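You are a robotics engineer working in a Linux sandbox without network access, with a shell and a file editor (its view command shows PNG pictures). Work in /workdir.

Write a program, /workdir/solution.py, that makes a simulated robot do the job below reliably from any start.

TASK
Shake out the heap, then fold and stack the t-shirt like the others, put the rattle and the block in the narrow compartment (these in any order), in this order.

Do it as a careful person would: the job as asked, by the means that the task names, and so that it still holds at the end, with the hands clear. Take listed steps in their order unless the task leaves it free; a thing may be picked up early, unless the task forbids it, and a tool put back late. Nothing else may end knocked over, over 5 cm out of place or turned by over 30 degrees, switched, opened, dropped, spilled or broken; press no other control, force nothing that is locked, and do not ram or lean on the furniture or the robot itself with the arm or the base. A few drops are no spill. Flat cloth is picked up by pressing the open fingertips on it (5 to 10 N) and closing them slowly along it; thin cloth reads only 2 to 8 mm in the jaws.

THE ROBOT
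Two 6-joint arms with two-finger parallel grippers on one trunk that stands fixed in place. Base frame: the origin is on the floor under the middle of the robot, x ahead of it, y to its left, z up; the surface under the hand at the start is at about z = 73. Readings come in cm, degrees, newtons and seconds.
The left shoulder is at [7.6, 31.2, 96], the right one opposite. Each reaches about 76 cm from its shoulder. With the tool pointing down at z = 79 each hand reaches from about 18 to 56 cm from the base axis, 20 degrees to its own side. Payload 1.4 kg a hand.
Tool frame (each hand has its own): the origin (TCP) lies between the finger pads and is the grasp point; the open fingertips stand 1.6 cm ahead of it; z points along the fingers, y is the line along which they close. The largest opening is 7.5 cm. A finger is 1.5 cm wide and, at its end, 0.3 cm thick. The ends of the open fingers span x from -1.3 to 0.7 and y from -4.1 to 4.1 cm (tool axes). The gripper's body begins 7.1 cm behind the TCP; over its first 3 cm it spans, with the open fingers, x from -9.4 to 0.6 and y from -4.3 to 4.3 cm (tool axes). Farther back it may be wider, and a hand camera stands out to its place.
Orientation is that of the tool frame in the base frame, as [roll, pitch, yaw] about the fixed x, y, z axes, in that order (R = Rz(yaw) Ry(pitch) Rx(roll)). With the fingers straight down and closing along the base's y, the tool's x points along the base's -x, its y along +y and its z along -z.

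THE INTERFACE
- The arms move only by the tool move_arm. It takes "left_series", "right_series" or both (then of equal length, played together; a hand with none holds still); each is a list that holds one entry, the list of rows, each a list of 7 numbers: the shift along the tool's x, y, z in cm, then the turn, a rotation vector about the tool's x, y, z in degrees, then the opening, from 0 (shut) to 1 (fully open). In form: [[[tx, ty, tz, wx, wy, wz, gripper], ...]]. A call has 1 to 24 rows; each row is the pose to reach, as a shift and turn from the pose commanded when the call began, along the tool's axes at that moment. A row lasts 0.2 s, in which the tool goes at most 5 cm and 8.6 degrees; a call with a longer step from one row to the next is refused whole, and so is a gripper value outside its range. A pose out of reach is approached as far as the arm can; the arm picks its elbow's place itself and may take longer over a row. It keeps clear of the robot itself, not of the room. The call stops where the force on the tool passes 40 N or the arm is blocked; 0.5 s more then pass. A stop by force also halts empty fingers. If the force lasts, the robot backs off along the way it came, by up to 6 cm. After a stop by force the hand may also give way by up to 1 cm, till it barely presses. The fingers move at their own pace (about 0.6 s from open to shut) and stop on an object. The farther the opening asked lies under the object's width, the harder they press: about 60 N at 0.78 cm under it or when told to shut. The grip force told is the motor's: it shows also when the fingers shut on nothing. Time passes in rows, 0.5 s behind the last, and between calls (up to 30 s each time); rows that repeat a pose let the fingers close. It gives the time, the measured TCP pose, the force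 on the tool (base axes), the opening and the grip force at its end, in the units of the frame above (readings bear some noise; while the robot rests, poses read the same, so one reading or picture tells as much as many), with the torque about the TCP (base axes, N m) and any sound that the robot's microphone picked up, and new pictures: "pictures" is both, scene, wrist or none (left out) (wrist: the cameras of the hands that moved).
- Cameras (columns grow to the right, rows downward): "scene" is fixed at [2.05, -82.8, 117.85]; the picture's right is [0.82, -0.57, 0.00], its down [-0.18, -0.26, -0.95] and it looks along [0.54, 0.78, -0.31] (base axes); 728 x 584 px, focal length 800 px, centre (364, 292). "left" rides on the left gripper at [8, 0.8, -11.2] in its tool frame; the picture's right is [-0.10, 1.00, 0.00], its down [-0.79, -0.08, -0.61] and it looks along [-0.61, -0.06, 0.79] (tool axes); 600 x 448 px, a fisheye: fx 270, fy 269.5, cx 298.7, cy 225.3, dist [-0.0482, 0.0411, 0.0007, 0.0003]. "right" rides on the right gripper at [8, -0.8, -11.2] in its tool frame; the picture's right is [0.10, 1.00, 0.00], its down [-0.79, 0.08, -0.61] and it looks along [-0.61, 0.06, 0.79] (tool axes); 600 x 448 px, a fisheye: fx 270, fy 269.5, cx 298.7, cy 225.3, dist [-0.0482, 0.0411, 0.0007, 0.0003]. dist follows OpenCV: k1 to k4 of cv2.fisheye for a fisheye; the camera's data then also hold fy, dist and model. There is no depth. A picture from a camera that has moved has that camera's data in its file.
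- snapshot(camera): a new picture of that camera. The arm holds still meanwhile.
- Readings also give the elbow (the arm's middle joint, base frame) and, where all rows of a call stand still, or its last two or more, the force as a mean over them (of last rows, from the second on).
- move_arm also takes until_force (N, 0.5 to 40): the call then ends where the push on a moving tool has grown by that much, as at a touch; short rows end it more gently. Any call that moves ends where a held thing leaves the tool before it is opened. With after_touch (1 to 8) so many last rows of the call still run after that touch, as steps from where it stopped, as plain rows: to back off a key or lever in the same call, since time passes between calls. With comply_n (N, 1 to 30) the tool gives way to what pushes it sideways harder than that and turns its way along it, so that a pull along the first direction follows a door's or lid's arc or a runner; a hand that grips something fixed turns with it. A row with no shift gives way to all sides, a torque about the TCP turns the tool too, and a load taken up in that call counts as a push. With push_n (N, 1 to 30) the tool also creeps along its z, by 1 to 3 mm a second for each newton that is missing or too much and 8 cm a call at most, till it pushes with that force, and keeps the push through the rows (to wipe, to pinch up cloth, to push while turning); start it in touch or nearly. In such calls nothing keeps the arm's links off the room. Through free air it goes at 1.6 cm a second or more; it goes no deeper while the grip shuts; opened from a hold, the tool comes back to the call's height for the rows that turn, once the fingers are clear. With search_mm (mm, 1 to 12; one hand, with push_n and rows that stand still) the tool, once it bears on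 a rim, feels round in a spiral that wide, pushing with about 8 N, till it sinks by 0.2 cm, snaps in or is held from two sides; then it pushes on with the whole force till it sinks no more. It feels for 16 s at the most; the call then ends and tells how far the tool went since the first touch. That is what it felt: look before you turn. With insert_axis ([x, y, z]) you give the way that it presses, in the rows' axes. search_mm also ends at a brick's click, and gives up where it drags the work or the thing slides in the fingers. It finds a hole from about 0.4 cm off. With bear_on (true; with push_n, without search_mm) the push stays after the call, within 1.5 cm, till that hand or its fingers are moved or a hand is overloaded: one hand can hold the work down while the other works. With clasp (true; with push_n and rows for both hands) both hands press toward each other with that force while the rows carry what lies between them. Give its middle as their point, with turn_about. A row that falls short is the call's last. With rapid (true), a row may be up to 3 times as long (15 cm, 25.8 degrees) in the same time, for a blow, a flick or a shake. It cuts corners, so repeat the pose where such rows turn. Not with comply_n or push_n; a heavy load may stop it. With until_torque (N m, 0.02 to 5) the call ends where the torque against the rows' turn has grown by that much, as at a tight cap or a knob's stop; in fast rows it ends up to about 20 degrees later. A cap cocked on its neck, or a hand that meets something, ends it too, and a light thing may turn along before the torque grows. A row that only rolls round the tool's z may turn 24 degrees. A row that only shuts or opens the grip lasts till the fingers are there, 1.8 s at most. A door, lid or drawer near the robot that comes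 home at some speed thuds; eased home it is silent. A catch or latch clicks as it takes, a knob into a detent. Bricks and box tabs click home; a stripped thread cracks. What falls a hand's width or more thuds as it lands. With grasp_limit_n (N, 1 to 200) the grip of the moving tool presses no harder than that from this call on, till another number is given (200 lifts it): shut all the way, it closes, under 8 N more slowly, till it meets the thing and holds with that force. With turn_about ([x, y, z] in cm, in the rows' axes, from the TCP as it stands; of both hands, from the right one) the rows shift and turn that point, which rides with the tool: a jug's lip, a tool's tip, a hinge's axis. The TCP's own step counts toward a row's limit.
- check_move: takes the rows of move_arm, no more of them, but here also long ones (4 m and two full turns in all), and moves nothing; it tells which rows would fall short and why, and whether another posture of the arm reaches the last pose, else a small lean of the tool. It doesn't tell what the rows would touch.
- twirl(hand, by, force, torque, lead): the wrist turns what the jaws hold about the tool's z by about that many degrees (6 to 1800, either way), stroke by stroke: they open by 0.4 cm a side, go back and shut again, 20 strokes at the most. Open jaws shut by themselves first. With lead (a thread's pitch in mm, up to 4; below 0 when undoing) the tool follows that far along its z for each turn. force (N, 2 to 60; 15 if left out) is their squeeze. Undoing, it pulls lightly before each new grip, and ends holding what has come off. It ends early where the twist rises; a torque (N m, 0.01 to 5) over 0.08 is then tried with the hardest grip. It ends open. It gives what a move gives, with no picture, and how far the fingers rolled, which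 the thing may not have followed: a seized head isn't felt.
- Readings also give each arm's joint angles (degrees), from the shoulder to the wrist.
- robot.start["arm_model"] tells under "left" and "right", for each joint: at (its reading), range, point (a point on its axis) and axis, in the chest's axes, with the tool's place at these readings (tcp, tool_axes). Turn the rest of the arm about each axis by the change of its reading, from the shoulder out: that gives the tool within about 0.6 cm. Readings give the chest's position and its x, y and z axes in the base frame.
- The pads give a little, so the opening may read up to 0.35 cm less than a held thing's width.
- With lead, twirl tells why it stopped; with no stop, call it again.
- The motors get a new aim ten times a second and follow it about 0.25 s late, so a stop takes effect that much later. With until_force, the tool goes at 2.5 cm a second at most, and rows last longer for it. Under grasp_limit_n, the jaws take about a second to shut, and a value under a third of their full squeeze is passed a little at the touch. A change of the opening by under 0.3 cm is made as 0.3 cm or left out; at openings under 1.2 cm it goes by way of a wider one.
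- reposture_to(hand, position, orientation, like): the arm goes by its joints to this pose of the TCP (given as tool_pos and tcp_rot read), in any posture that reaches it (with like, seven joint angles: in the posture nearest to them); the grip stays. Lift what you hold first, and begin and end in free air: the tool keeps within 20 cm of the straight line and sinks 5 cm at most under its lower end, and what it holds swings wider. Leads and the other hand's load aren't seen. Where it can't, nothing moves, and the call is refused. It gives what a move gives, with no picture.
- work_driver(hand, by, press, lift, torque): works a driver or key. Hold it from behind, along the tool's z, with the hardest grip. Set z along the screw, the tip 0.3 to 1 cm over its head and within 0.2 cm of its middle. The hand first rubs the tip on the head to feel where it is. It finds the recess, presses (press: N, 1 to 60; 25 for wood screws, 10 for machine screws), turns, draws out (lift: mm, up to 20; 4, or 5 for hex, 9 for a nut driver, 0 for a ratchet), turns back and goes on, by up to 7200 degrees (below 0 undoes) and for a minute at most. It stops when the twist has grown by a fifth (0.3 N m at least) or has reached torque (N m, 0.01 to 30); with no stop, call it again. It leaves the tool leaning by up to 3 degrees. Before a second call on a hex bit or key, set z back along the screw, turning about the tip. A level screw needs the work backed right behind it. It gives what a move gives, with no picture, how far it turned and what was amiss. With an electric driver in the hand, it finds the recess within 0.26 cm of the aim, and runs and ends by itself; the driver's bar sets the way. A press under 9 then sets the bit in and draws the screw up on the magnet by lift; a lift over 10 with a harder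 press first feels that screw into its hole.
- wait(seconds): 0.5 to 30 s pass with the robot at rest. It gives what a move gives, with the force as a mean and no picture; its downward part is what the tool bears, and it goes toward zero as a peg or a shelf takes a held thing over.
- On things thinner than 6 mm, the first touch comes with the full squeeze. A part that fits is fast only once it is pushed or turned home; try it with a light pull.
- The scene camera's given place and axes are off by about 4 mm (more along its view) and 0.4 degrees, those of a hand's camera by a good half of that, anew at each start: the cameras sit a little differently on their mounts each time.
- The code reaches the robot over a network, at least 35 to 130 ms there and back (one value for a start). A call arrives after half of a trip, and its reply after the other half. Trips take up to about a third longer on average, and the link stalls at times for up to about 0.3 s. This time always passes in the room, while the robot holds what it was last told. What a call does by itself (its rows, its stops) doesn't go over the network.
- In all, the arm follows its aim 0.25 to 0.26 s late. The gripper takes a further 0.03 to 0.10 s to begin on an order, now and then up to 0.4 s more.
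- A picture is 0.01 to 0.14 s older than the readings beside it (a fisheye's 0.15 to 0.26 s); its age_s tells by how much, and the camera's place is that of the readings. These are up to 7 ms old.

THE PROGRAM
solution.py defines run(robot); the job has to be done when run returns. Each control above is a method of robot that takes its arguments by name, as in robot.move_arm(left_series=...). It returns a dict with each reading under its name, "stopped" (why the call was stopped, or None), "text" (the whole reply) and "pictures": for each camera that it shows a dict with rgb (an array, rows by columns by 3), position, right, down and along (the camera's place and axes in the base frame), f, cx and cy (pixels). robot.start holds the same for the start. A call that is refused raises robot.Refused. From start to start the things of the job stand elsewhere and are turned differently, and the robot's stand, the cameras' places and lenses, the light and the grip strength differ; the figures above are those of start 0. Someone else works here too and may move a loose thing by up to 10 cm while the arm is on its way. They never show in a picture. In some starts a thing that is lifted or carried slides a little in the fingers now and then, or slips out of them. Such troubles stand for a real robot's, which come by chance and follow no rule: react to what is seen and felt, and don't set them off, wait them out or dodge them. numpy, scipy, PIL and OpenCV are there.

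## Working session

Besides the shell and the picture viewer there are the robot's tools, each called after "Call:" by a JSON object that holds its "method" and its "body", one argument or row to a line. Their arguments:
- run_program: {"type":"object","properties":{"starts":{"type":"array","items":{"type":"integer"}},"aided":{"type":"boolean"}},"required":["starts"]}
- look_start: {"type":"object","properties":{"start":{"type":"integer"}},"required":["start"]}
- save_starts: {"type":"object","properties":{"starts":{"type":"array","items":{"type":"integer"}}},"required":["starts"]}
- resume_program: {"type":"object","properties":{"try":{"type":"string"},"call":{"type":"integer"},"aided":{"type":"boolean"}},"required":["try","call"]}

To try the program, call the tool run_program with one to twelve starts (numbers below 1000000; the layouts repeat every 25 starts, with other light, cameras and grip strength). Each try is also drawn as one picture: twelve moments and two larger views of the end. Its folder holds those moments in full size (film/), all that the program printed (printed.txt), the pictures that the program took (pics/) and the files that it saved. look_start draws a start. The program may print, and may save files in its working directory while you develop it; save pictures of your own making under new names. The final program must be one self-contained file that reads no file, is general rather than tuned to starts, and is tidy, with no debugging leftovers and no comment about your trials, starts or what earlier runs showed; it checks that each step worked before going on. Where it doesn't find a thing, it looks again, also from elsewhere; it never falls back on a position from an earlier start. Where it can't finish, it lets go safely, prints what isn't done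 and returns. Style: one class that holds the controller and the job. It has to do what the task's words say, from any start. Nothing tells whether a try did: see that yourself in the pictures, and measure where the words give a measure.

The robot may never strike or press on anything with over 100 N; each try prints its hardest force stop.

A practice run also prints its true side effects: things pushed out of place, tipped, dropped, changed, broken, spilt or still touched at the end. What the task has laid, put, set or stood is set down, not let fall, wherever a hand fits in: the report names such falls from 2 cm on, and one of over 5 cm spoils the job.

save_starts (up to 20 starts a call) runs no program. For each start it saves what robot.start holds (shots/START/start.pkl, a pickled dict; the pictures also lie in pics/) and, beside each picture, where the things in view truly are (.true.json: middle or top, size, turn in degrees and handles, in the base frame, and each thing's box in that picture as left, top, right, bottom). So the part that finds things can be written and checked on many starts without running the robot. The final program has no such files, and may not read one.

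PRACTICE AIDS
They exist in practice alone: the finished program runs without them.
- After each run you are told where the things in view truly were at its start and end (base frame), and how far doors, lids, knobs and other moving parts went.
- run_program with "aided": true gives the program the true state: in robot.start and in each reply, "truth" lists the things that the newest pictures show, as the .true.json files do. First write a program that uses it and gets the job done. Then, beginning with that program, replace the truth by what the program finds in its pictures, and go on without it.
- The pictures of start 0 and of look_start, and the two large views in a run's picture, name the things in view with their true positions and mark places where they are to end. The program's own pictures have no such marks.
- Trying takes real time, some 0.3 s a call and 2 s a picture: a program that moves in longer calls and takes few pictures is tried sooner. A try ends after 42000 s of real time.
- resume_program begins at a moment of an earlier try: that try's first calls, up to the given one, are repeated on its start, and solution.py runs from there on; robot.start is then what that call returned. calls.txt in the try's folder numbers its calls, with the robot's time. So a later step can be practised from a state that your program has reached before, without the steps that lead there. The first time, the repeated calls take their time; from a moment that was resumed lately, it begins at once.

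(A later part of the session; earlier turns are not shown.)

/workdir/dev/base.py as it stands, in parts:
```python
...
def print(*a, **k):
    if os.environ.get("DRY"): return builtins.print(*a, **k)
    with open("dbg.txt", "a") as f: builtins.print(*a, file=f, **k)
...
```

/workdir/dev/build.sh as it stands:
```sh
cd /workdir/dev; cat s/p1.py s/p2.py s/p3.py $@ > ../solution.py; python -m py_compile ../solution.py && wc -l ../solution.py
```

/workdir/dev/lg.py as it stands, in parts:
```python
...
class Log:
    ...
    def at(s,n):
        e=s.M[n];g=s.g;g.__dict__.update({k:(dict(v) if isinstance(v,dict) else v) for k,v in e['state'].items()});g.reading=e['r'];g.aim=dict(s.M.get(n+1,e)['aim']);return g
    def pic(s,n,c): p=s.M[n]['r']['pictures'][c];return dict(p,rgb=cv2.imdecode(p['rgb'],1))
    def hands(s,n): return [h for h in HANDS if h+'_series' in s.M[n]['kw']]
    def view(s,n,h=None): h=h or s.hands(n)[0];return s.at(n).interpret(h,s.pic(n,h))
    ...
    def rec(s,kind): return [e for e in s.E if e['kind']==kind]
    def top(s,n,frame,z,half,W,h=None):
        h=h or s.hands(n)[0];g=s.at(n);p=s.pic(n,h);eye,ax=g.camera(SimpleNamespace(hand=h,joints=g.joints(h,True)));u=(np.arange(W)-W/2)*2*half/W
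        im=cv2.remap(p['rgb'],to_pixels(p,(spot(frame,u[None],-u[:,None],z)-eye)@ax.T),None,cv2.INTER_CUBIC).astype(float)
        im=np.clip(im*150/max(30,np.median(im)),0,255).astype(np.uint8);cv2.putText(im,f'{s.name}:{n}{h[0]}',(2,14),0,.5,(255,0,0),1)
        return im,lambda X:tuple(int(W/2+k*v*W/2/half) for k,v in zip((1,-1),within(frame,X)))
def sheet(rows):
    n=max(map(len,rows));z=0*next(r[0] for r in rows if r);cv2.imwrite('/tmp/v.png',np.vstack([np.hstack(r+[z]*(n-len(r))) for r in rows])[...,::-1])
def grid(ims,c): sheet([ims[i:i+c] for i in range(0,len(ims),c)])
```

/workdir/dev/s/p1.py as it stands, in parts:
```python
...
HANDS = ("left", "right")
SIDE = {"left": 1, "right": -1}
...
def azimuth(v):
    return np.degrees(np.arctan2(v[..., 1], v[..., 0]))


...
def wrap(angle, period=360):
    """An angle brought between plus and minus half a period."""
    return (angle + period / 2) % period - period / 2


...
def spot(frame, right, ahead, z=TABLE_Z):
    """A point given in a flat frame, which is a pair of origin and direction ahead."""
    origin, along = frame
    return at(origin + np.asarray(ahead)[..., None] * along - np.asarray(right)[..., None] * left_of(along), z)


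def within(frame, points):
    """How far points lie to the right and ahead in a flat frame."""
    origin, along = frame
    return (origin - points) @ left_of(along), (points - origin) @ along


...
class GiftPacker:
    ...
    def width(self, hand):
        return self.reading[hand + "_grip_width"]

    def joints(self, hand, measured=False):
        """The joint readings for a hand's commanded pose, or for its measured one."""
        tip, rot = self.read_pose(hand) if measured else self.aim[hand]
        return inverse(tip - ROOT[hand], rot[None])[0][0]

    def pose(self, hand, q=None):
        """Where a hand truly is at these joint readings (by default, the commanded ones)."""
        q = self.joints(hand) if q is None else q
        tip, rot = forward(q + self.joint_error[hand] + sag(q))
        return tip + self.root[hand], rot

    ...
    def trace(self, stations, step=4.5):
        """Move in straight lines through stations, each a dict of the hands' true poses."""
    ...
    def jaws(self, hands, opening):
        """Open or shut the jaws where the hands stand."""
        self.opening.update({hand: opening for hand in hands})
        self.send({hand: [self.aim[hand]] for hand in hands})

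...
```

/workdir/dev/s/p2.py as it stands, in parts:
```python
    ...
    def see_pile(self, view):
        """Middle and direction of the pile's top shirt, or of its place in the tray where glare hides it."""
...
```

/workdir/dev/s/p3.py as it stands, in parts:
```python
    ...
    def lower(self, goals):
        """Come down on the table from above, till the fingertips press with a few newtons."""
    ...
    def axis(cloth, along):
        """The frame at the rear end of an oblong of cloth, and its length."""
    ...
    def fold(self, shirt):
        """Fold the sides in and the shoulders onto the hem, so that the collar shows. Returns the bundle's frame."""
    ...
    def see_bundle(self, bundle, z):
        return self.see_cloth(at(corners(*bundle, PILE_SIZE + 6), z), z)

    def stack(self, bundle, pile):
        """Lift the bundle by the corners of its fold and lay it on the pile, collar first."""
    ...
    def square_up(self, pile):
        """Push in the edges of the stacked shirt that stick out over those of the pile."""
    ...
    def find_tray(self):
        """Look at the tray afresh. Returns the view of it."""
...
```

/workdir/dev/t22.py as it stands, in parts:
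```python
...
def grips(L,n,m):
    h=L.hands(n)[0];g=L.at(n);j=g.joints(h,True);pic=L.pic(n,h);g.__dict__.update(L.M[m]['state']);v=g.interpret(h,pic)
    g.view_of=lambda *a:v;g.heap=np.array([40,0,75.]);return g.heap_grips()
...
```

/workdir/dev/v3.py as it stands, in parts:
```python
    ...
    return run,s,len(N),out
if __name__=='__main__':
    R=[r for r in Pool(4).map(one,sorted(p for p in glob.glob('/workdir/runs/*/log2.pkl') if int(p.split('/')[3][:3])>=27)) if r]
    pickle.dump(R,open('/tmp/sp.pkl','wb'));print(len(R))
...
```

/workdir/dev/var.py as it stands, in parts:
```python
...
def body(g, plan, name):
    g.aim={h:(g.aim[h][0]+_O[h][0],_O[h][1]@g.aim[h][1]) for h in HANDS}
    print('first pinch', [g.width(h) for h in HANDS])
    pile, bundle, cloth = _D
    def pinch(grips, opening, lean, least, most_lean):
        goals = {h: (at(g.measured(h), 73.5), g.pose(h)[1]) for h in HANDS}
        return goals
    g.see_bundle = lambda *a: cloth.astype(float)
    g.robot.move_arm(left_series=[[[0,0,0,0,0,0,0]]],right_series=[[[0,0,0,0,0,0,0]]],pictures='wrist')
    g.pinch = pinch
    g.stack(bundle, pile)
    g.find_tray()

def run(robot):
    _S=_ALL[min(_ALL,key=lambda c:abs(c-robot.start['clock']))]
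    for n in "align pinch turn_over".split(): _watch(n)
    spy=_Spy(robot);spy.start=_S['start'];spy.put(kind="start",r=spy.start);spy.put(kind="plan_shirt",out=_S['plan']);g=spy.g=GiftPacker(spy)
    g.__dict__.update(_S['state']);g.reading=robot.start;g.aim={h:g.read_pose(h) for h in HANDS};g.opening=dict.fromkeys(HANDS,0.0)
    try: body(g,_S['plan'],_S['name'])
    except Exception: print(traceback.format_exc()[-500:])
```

View /tmp/v.png

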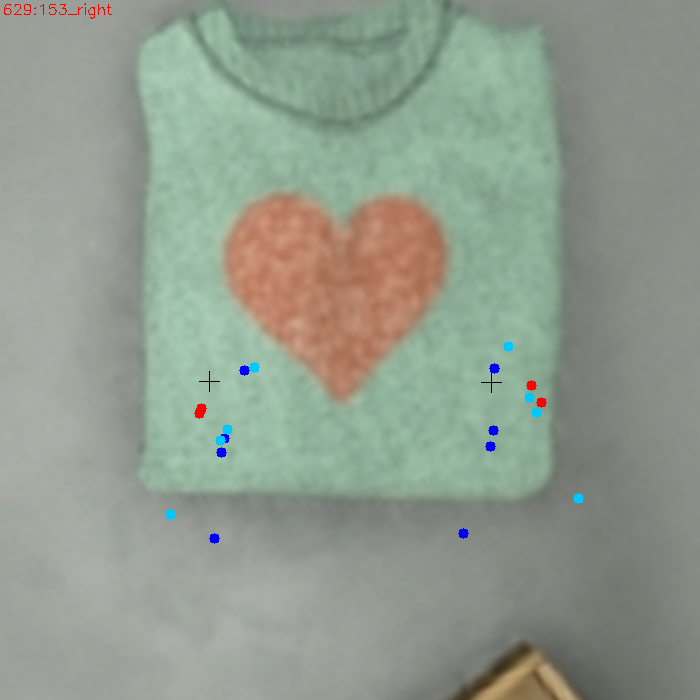

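```bash
cd /workdir/dev; cat > v7.py <<'E'
from lg import *
from multiprocessing import Pool
def one(p):
    run,s=os.path.basename(os.path.dirname(p)).split('_start')
    try:
        L=Log(run,s)
        N=[n for n,e in L.M.items() if 'stack' in e['stage'] and e['stage'][-2:]==['pinch','jaws']]
        n=N[0];lo=max(k for k in L.M if k<n and 'lower' in L.M[k]['stage'])
        k=max(k for k in L.M if k<lo and 'see_bundle' in L.M[k]['stage'] and 'look' in L.M[k]['stage'])
        A=[e for e in L.rec('axis') if 'stack' in e['stage']]
        if A: fold=A[0]['out'][0]
        else:
            plan=L.rec('plan_shirt')[0]['out'];fold=spot(plan,0,0),-plan[1];fold=(spot(plan,0,19),-plan[1])
        v=L.view(k);g=L.at(k);g.view_of=lambda *a:v
        cloth=g.see_bundle((spot(fold,0,9.5),fold[1]),74.5);fold,size=g.axis(cloth,fold[1])
    except Exception as e: return
    x,y=within(fold,cloth);sides=np.percentile(x[np.abs(y-3.5)<.5],[0,100]);out=[]
    for h,side in zip(HANDS,sides):
        g=L.at(lo);tip,rot=g.pose(h,g.joints(h,True));c=rot[:,1]*np.sign(rot[:,1]@fold[1]);o=tip-c*g.width(h)/2
        off=-SIDE[h]*-wrap(azimuth(c)-azimuth(fold[1]))
        tx,ty=within(fold,tip);ox,oy=within(fold,o);edge=y[np.abs(x-np.clip(ox,sides[0]+1.5,sides[1]-1.5))<.5].min()
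        lean=np.degrees(np.arccos(-rot[2,2]));g=L.at(n)
        out.append((g.width(h),off,abs(side)-abs(tx),ty-edge,oy-edge,c[2]*57.3,lean))
    return run,s,len(N),out
if __name__=='__main__':
    R=[r for r in Pool(4).map(one,sorted(p for p in glob.glob('/workdir/runs/*/log2.pkl') if int(p.split('/')[3][:3])>=27)) if r]
    pickle.dump(R,open('/tmp/sp2.pkl','wb'));print(len(R),'width off(+=toe in) margin midy outery tilt lean')
    im=np.full((760,1500,3),255,np.uint8)
    for k,h in enumerate(HANDS):
        A=np.array([r[3][k] for r in R])
        for r in sorted(R,key=lambda r:r[3][k][0])[:11]: print('  ',r[0],r[1],int(r[1])%25,r[2],np.round(r[3][k],2).tolist())
        print(h,'median',np.median(A,0).round(2).tolist(),'sd',A.std(0).round(2).tolist(),'corr',np.corrcoef(A.T)[0].round(2).tolist())
        for j,(c,a,b) in enumerate(((1,-40,40),(2,-1,5),(4,-4,1))):
            cv2.rectangle(im,(j*500,k*380),(j*500+498,k*380+378),(0,0,0));cv2.putText(im,f'{h} col{c} {a}..{b}',(j*500+5,k*380+370),0,.5,(0,0,0))
            for q in A: cv2.circle(im,(int(j*500+(q[c]-a)/(b-a)*500),int(k*380+380-q[0]*380)),3,(0,0,255),-1)
    cv2.imwrite('/tmp/v.png',im)
E
python v7.py
```

```text
113 width off(+=toe in) margin midy outery tilt lean
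   046 619 19 3 [0.17, -9.83, 2.8, 1.27, -2.04, 1.51, 51.44]
   039 534 9 3 [0.29, -29.9, 2.08, 2.49, -0.44, 4.19, 50.13]
   043 619 19 3 [0.32, -9.67, 2.78, 1.15, -2.16, 1.36, 51.42]
   028 79 4 1 [0.49, -20.72, 2.45, 1.26, -1.9, 1.41, 48.04]
   034 160 10 1 [0.51, -19.69, 2.92, 1.32, -1.89, 1.54, 48.72]
   033 141 16 1 [0.52, 2.45, 3.1, 2.25, -1.09, 4.84, 37.27]
   052 629 4 1 [0.52, -29.95, 2.62, 1.91, -1.03, 3.56, 46.73]
   032 129 4 1 [0.53, -4.17, 3.17, 1.39, -1.99, 1.35, 47.71]
   031 144 19 1 [0.55, 4.15, 4.23, 0.84, -2.53, -0.41, 44.39]
   027 119 19 1 [0.56, -21.5, 2.46, 0.93, -2.22, 0.94, 47.81]
   051 629 4 1 [0.56, -10.02, 3.5, 1.47, -1.88, 2.03, 49.11]
left median [0.69, -1.26, 3.02, 1.71, -1.61, 3.49, 37.12] sd [0.11, 8.03, 0.4, 0.43, 0.45, 1.41, 5.69] corr [1.0, 0.33, 0.15, 0.1, 0.02, 0.14, -0.33]
   029 86 11 1 [0.38, 2.19, 2.32, 1.27, -2.1, 1.62, 37.09]
   028 322 22 1 [0.43, 1.13, 2.72, 1.76, -1.63, 4.15, 36.86]
   029 83 8 1 [0.49, -29.92, 0.39, 2.56, -0.35, 2.73, 30.36]
   029 87 12 1 [0.51, 0.97, 2.11, 1.64, -1.74, 2.8, 37.43]
   028 79 4 1 [0.53, -29.0, -0.24, 3.25, 0.31, 2.19, 36.43]
   031 124 24 1 [0.6, 1.92, 2.81, 1.92, -1.43, 3.03, 36.72]
   039 519 19 1 [0.61, 0.5, 0.54, 3.34, -0.05, 3.26, 43.0]
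   028 62 12 1 [0.63, 4.77, 2.62, 1.13, -2.25, 2.65, 36.02]
   029 62 12 1 [0.63, 0.71, 2.67, 1.43, -1.96, 2.57, 36.85]
   033 150 0 1 [0.63, -0.08, 3.48, 2.47, -0.91, 4.47, 37.91]
   045 619 19 1 [0.63, 10.04, 2.87, 1.7, -1.63, 3.3, 4.61]
right median [0.76, 0.51, 3.07, 2.05, -1.29, 3.57, 36.92] sd [0.1, 11.68, 0.98, 0.48, 0.56, 0.71, 12.17] corr [1.0, 0.26, 0.28, 0.08, 0.06, 0.25, -0.13]
```

View /tmp/v.png

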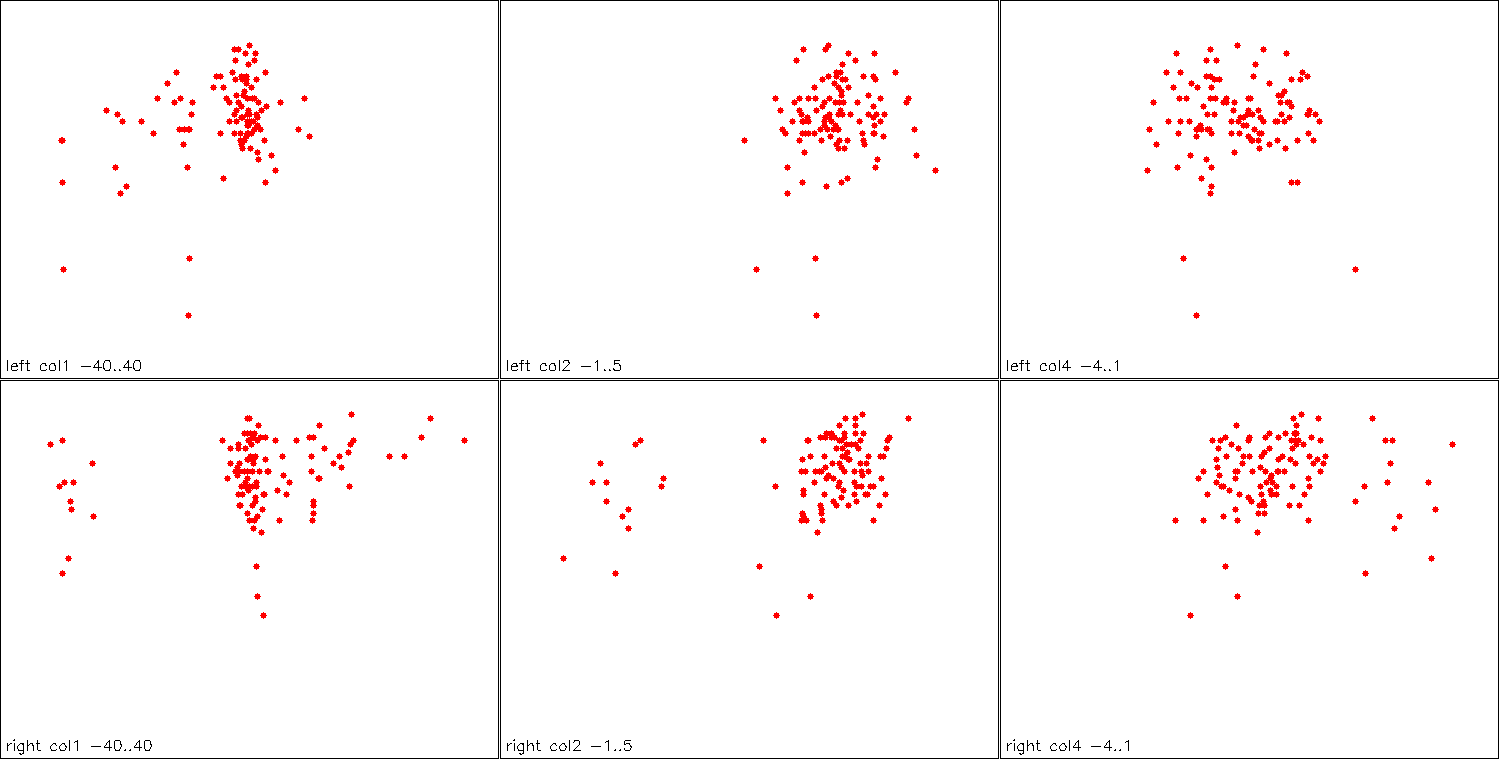

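```bash
cd /workdir/dev; python - <<'E'
t=open('b3.py').read().split('\n')
D=[l for l in t if l.startswith('_D=')][0]
open('b4.py','w').write(D+'''
def body(g, plan, name):
    pile, bundle, cloth = _D
    g.opening = dict.fromkeys(HANDS, 0.9)
    def pinch(grips, opening, lean, least, most_lean):
        way = grips['left'][1]
        goals = {h: g.pose(h) for h in HANDS}
        tip, rot = goals['left']
        askew = 1 - abs(rot[:, 1] @ way)
        print('hover', [np.round(goals[h][0], 1) for h in HANDS], 'shift', 9.8 * askew)
        goals['left'] = tip - 9.8 * askew * way, rot
        g.trace([goals])
        g.lower(goals)
        g.jaws(HANDS, 0.0)
        print('pinch', [g.width(h) for h in HANDS])
        return {h: (at(t, 73.5), r) for h, (t, r) in goals.items()}
    g.see_bundle = lambda *a: cloth.astype(float)
    g.pinch = pinch
    g.stack(bundle, pile)
    g.find_tray()
''')
E
python mkres2.py b4.py 050:629:127:153 >/dev/null; bash build.sh wrap.py var.py
```

```text
1811 ../solution.py
```

Call:
{"method": "resume_program", "body": {
  "try": "050_start629",
  "call": 127
}}

```text
start 629: the program ran to its end; ended at 301 s after 14 calls; force stops 0; side effects: gift tray was pushed out of place; picture: runs/054_start629/film.png
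truly, at the start (base frame, cm): green baby t-shirt middle [35.3, -29.7, 75.3], its own corners (two of the hem, then the upper outer ends) [[26.6, -27.1, 73.2], [29.8, -35.7, 74.5], [35.8, -40.1, 74.1], [37.2, -19.2, 73.1]], the middle of its top edge [43.0, -38.0, 74.5], 24% lying open; rattle middle [70.5, -25.7, 74.6], turned -153.0 degrees; narrow compartment top [28.4, -63.4, 73.6], turned -127.0 degrees; block middle [71.0, 4.5, 74.9], turned -92.0 degrees; folded baby t-shirt middle [14.0, -53.0, 76.6], turned -126.0 degrees; folded baby t-shirt middle [15.0, -52.7, 74.6], turned -128.0 degrees; wooden gift tray middle [18.1, -55.6, 74.3], turned -127.0 degrees
truly, at the end (base frame, cm): green baby t-shirt middle [29.8, -43.2, 79.2], its own corners (two of the hem, then the upper outer ends) [[40.1, -44.2, 77.5], [30.8, -43.2, 79.8], [33.0, -43.4, 80.9], [40.7, -33.0, 75.0]], the middle of its top edge [38.8, -45.7, 77.2], 29% lying open; rattle middle [11.0, -79.2, 74.6], turned 120.0 degrees; narrow compartment top [47.2, -42.1, 73.6], turned -100.0 degrees; block middle [71.0, 4.5, 74.9], turned -92.0 degrees; folded baby t-shirt middle [29.6, -39.3, 76.6], turned -99.0 degrees; folded baby t-shirt middle [29.8, -39.1, 74.6], turned -102.0 degrees; wooden gift tray middle [34.5, -39.8, 74.3], turned -100.0 degrees
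truly, parts that move: light switch rocker turns from -7 (shut) to 7 (open) degrees: -7 at the start, -7 to -7 on the way, -7 at the end
hover [array([ 49.9, -13.6,  77.3]), array([ 60.9, -23.6,  73.9])] shift 0.9797746210295796
pinch [0.0, 0.8]
```

```bash
cd /workdir/dev; cp final_050.py ../solution.py; python - <<'E'
from lg import *
L=Log('054','629');M=Log('051','629');K=Log('043','619')
for n,e in L.M.items():
    if n<5: print(n,e['stage'],e['r']['clock'],list(e['r']['pictures']))
r=lambda im:cv2.resize(im[60:330,130:490],(450,338),interpolation=cv2.INTER_CUBIC)
def row(L):
    out=[]
    for n,e in L.M.items():
        if 'left' in e['r']['pictures'] and ('lower' in e['stage'] or 'jaws' in e['stage']):
            im=r(L.pic(n,'left')['rgb']);cv2.putText(im,f"{L.name}:{n} w={e['r']['left_grip_width']}",(2,14),0,.5,(255,0,0),1);out.append(im)
    return out[:4]
sheet([row(M)+row(L),row(K),row(Log('045','619'))+row(Log('052','629'))])
E
```

```text
1 ['stack', 'pinch'] 275.4 []
2 ['stack', 'pinch', 'lower'] 277.7 ['right', 'left']
3 ['stack', 'pinch', 'jaws'] 279.6 ['right', 'left']
4 ['stack'] 285.6 ['scene', 'right', 'left']
```

View /tmp/v.png

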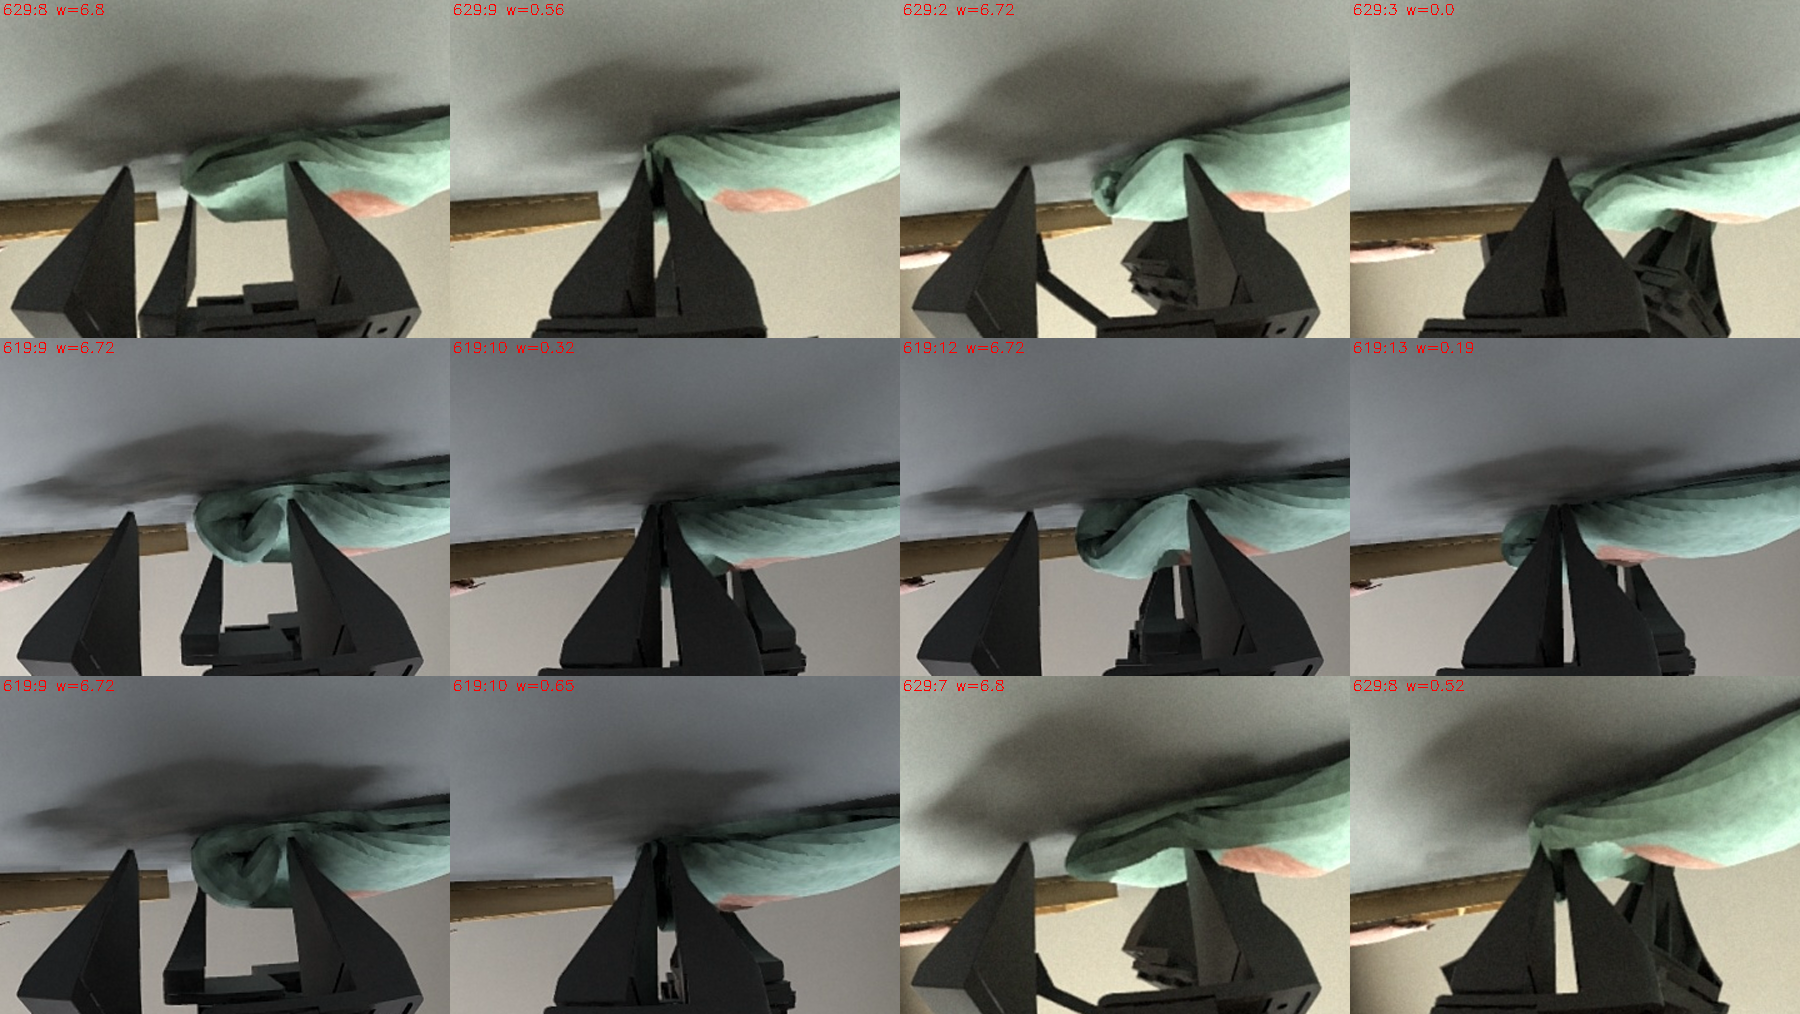

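```bash
cd /workdir/dev; python - <<'E'
t=open('b4.py').read()
t=t.replace("goals['left'] = tip - 9.8 * askew * way, rot","goals['left'] = tip + 0.18 * (grips['right'][0] - grips['left'][0]), rot")
t=t.replace("g.opening = dict.fromkeys(HANDS, 0.9)","g.opening = dict(left=0.9, right=0.0)")
t=t.replace("g.trace([goals])","g.trace([{'left': goals['left']}])")
t=t.replace("    g.find_tray()","    g.find_tray()\n    g.square_up(g.see_pile(g.find_tray()) if 0 else pile)")
open('b5.py','w').write(t)
E
python mkres2.py b5.py 050:629:127:153 >/dev/null; bash build.sh wrap.py var.py
```

```text
1812 ../solution.py
```

Call:
{"method": "resume_program", "body": {
  "try": "050_start629",
  "call": 127
}}

```text
start 629: the program ran to its end; ended at 340 s after 25 calls; force stops 0; side effects: gift tray was pushed out of place; picture: runs/055_start629/film.png
truly, at the start (base frame, cm): green baby t-shirt middle [35.3, -29.7, 75.3], its own corners (two of the hem, then the upper outer ends) [[26.6, -27.1, 73.2], [29.8, -35.7, 74.5], [35.8, -40.1, 74.1], [37.2, -19.2, 73.1]], the middle of its top edge [43.0, -38.0, 74.5], 24% lying open; rattle middle [70.5, -25.7, 74.6], turned -153.0 degrees; narrow compartment top [28.4, -63.4, 73.6], turned -127.0 degrees; block middle [71.0, 4.5, 74.9], turned -92.0 degrees; folded baby t-shirt middle [14.0, -53.0, 76.6], turned -126.0 degrees; folded baby t-shirt middle [15.0, -52.7, 74.6], turned -128.0 degrees; wooden gift tray middle [18.1, -55.6, 74.3], turned -127.0 degrees
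truly, at the end (base frame, cm): green baby t-shirt middle [27.4, -40.6, 79.1], its own corners (two of the hem, then the upper outer ends) [[35.1, -40.9, 79.6], [29.6, -40.1, 78.3], [33.8, -42.4, 78.8], [34.9, -41.7, 79.5]], the middle of its top edge [38.3, -39.7, 78.0], 30% lying open; rattle middle [11.0, -79.2, 74.6], turned 120.0 degrees; narrow compartment top [47.2, -42.1, 73.6], turned -100.0 degrees; block middle [71.0, 4.5, 74.9], turned -92.0 degrees; folded baby t-shirt middle [29.2, -39.3, 76.6], turned -98.0 degrees; folded baby t-shirt middle [29.8, -39.2, 74.6], turned -102.0 degrees; wooden gift tray middle [34.5, -39.8, 74.3], turned -100.0 degrees
hover [array([ 49.9, -13.6,  77.3]), array([ 60.9, -23.6,  73.9])] shift 0.9797746210295796
pinch [0.32, 0.8]
```

```bash
cd /workdir/dev; cp final_050.py ../solution.py; python - <<'E'
from lg import *
L=Log('055','629');ims=[]
for n,e in L.M.items():
    if 'look' in e['stage']: g=L.at(n);ims.append(L.top(n,(g.tray[0],g.tray[1]),78.5,20,340)[0])
    elif 'left' in e['r']['pictures'] and 'pinch' in e['stage']: ims.append(cv2.resize(L.pic(n,'left')['rgb'][40:340,150:450],(340,340)))
grid(ims,4)
E
```

```text
(no output)
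```

View /tmp/v.png

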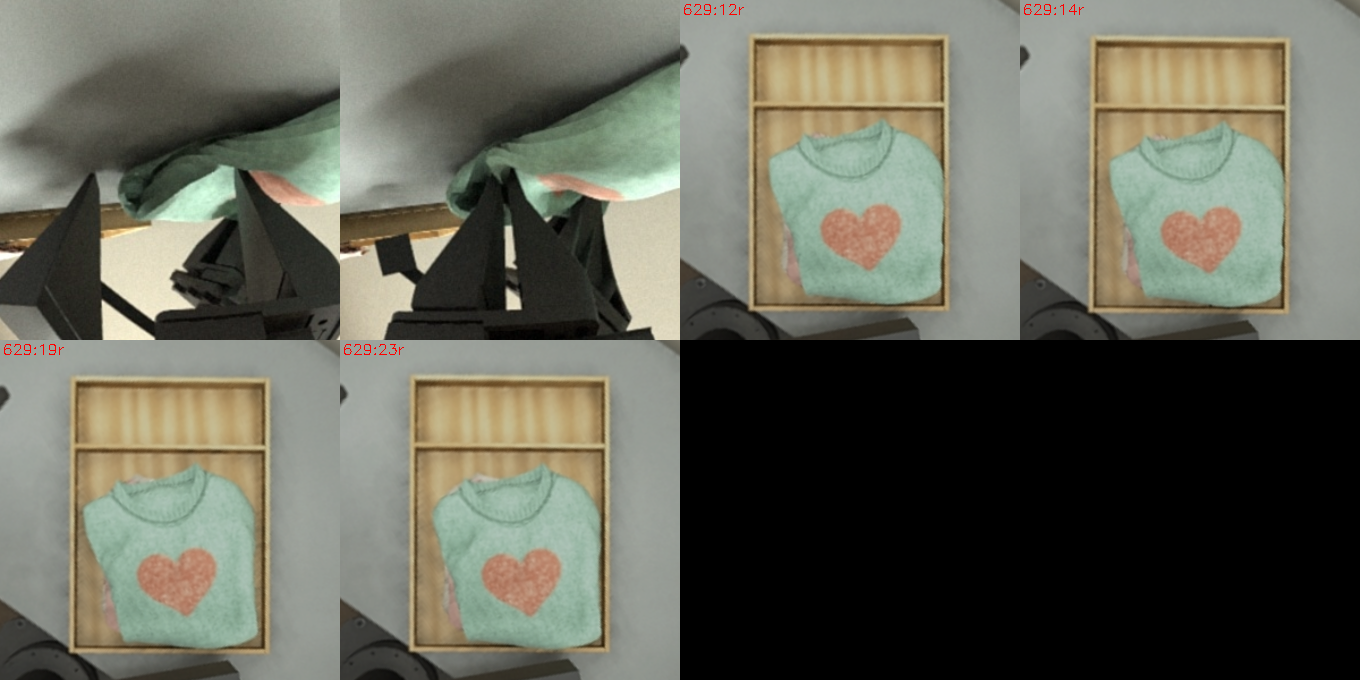

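```bash
cd /workdir; md5sum solution.py dev/final_050.py; diff -rq dev/s dev/s050
```

```text
f9f9c30454d51f5e63e15f0b7591e2fa  solution.py
f9f9c30454d51f5e63e15f0b7591e2fa  dev/final_050.py
```

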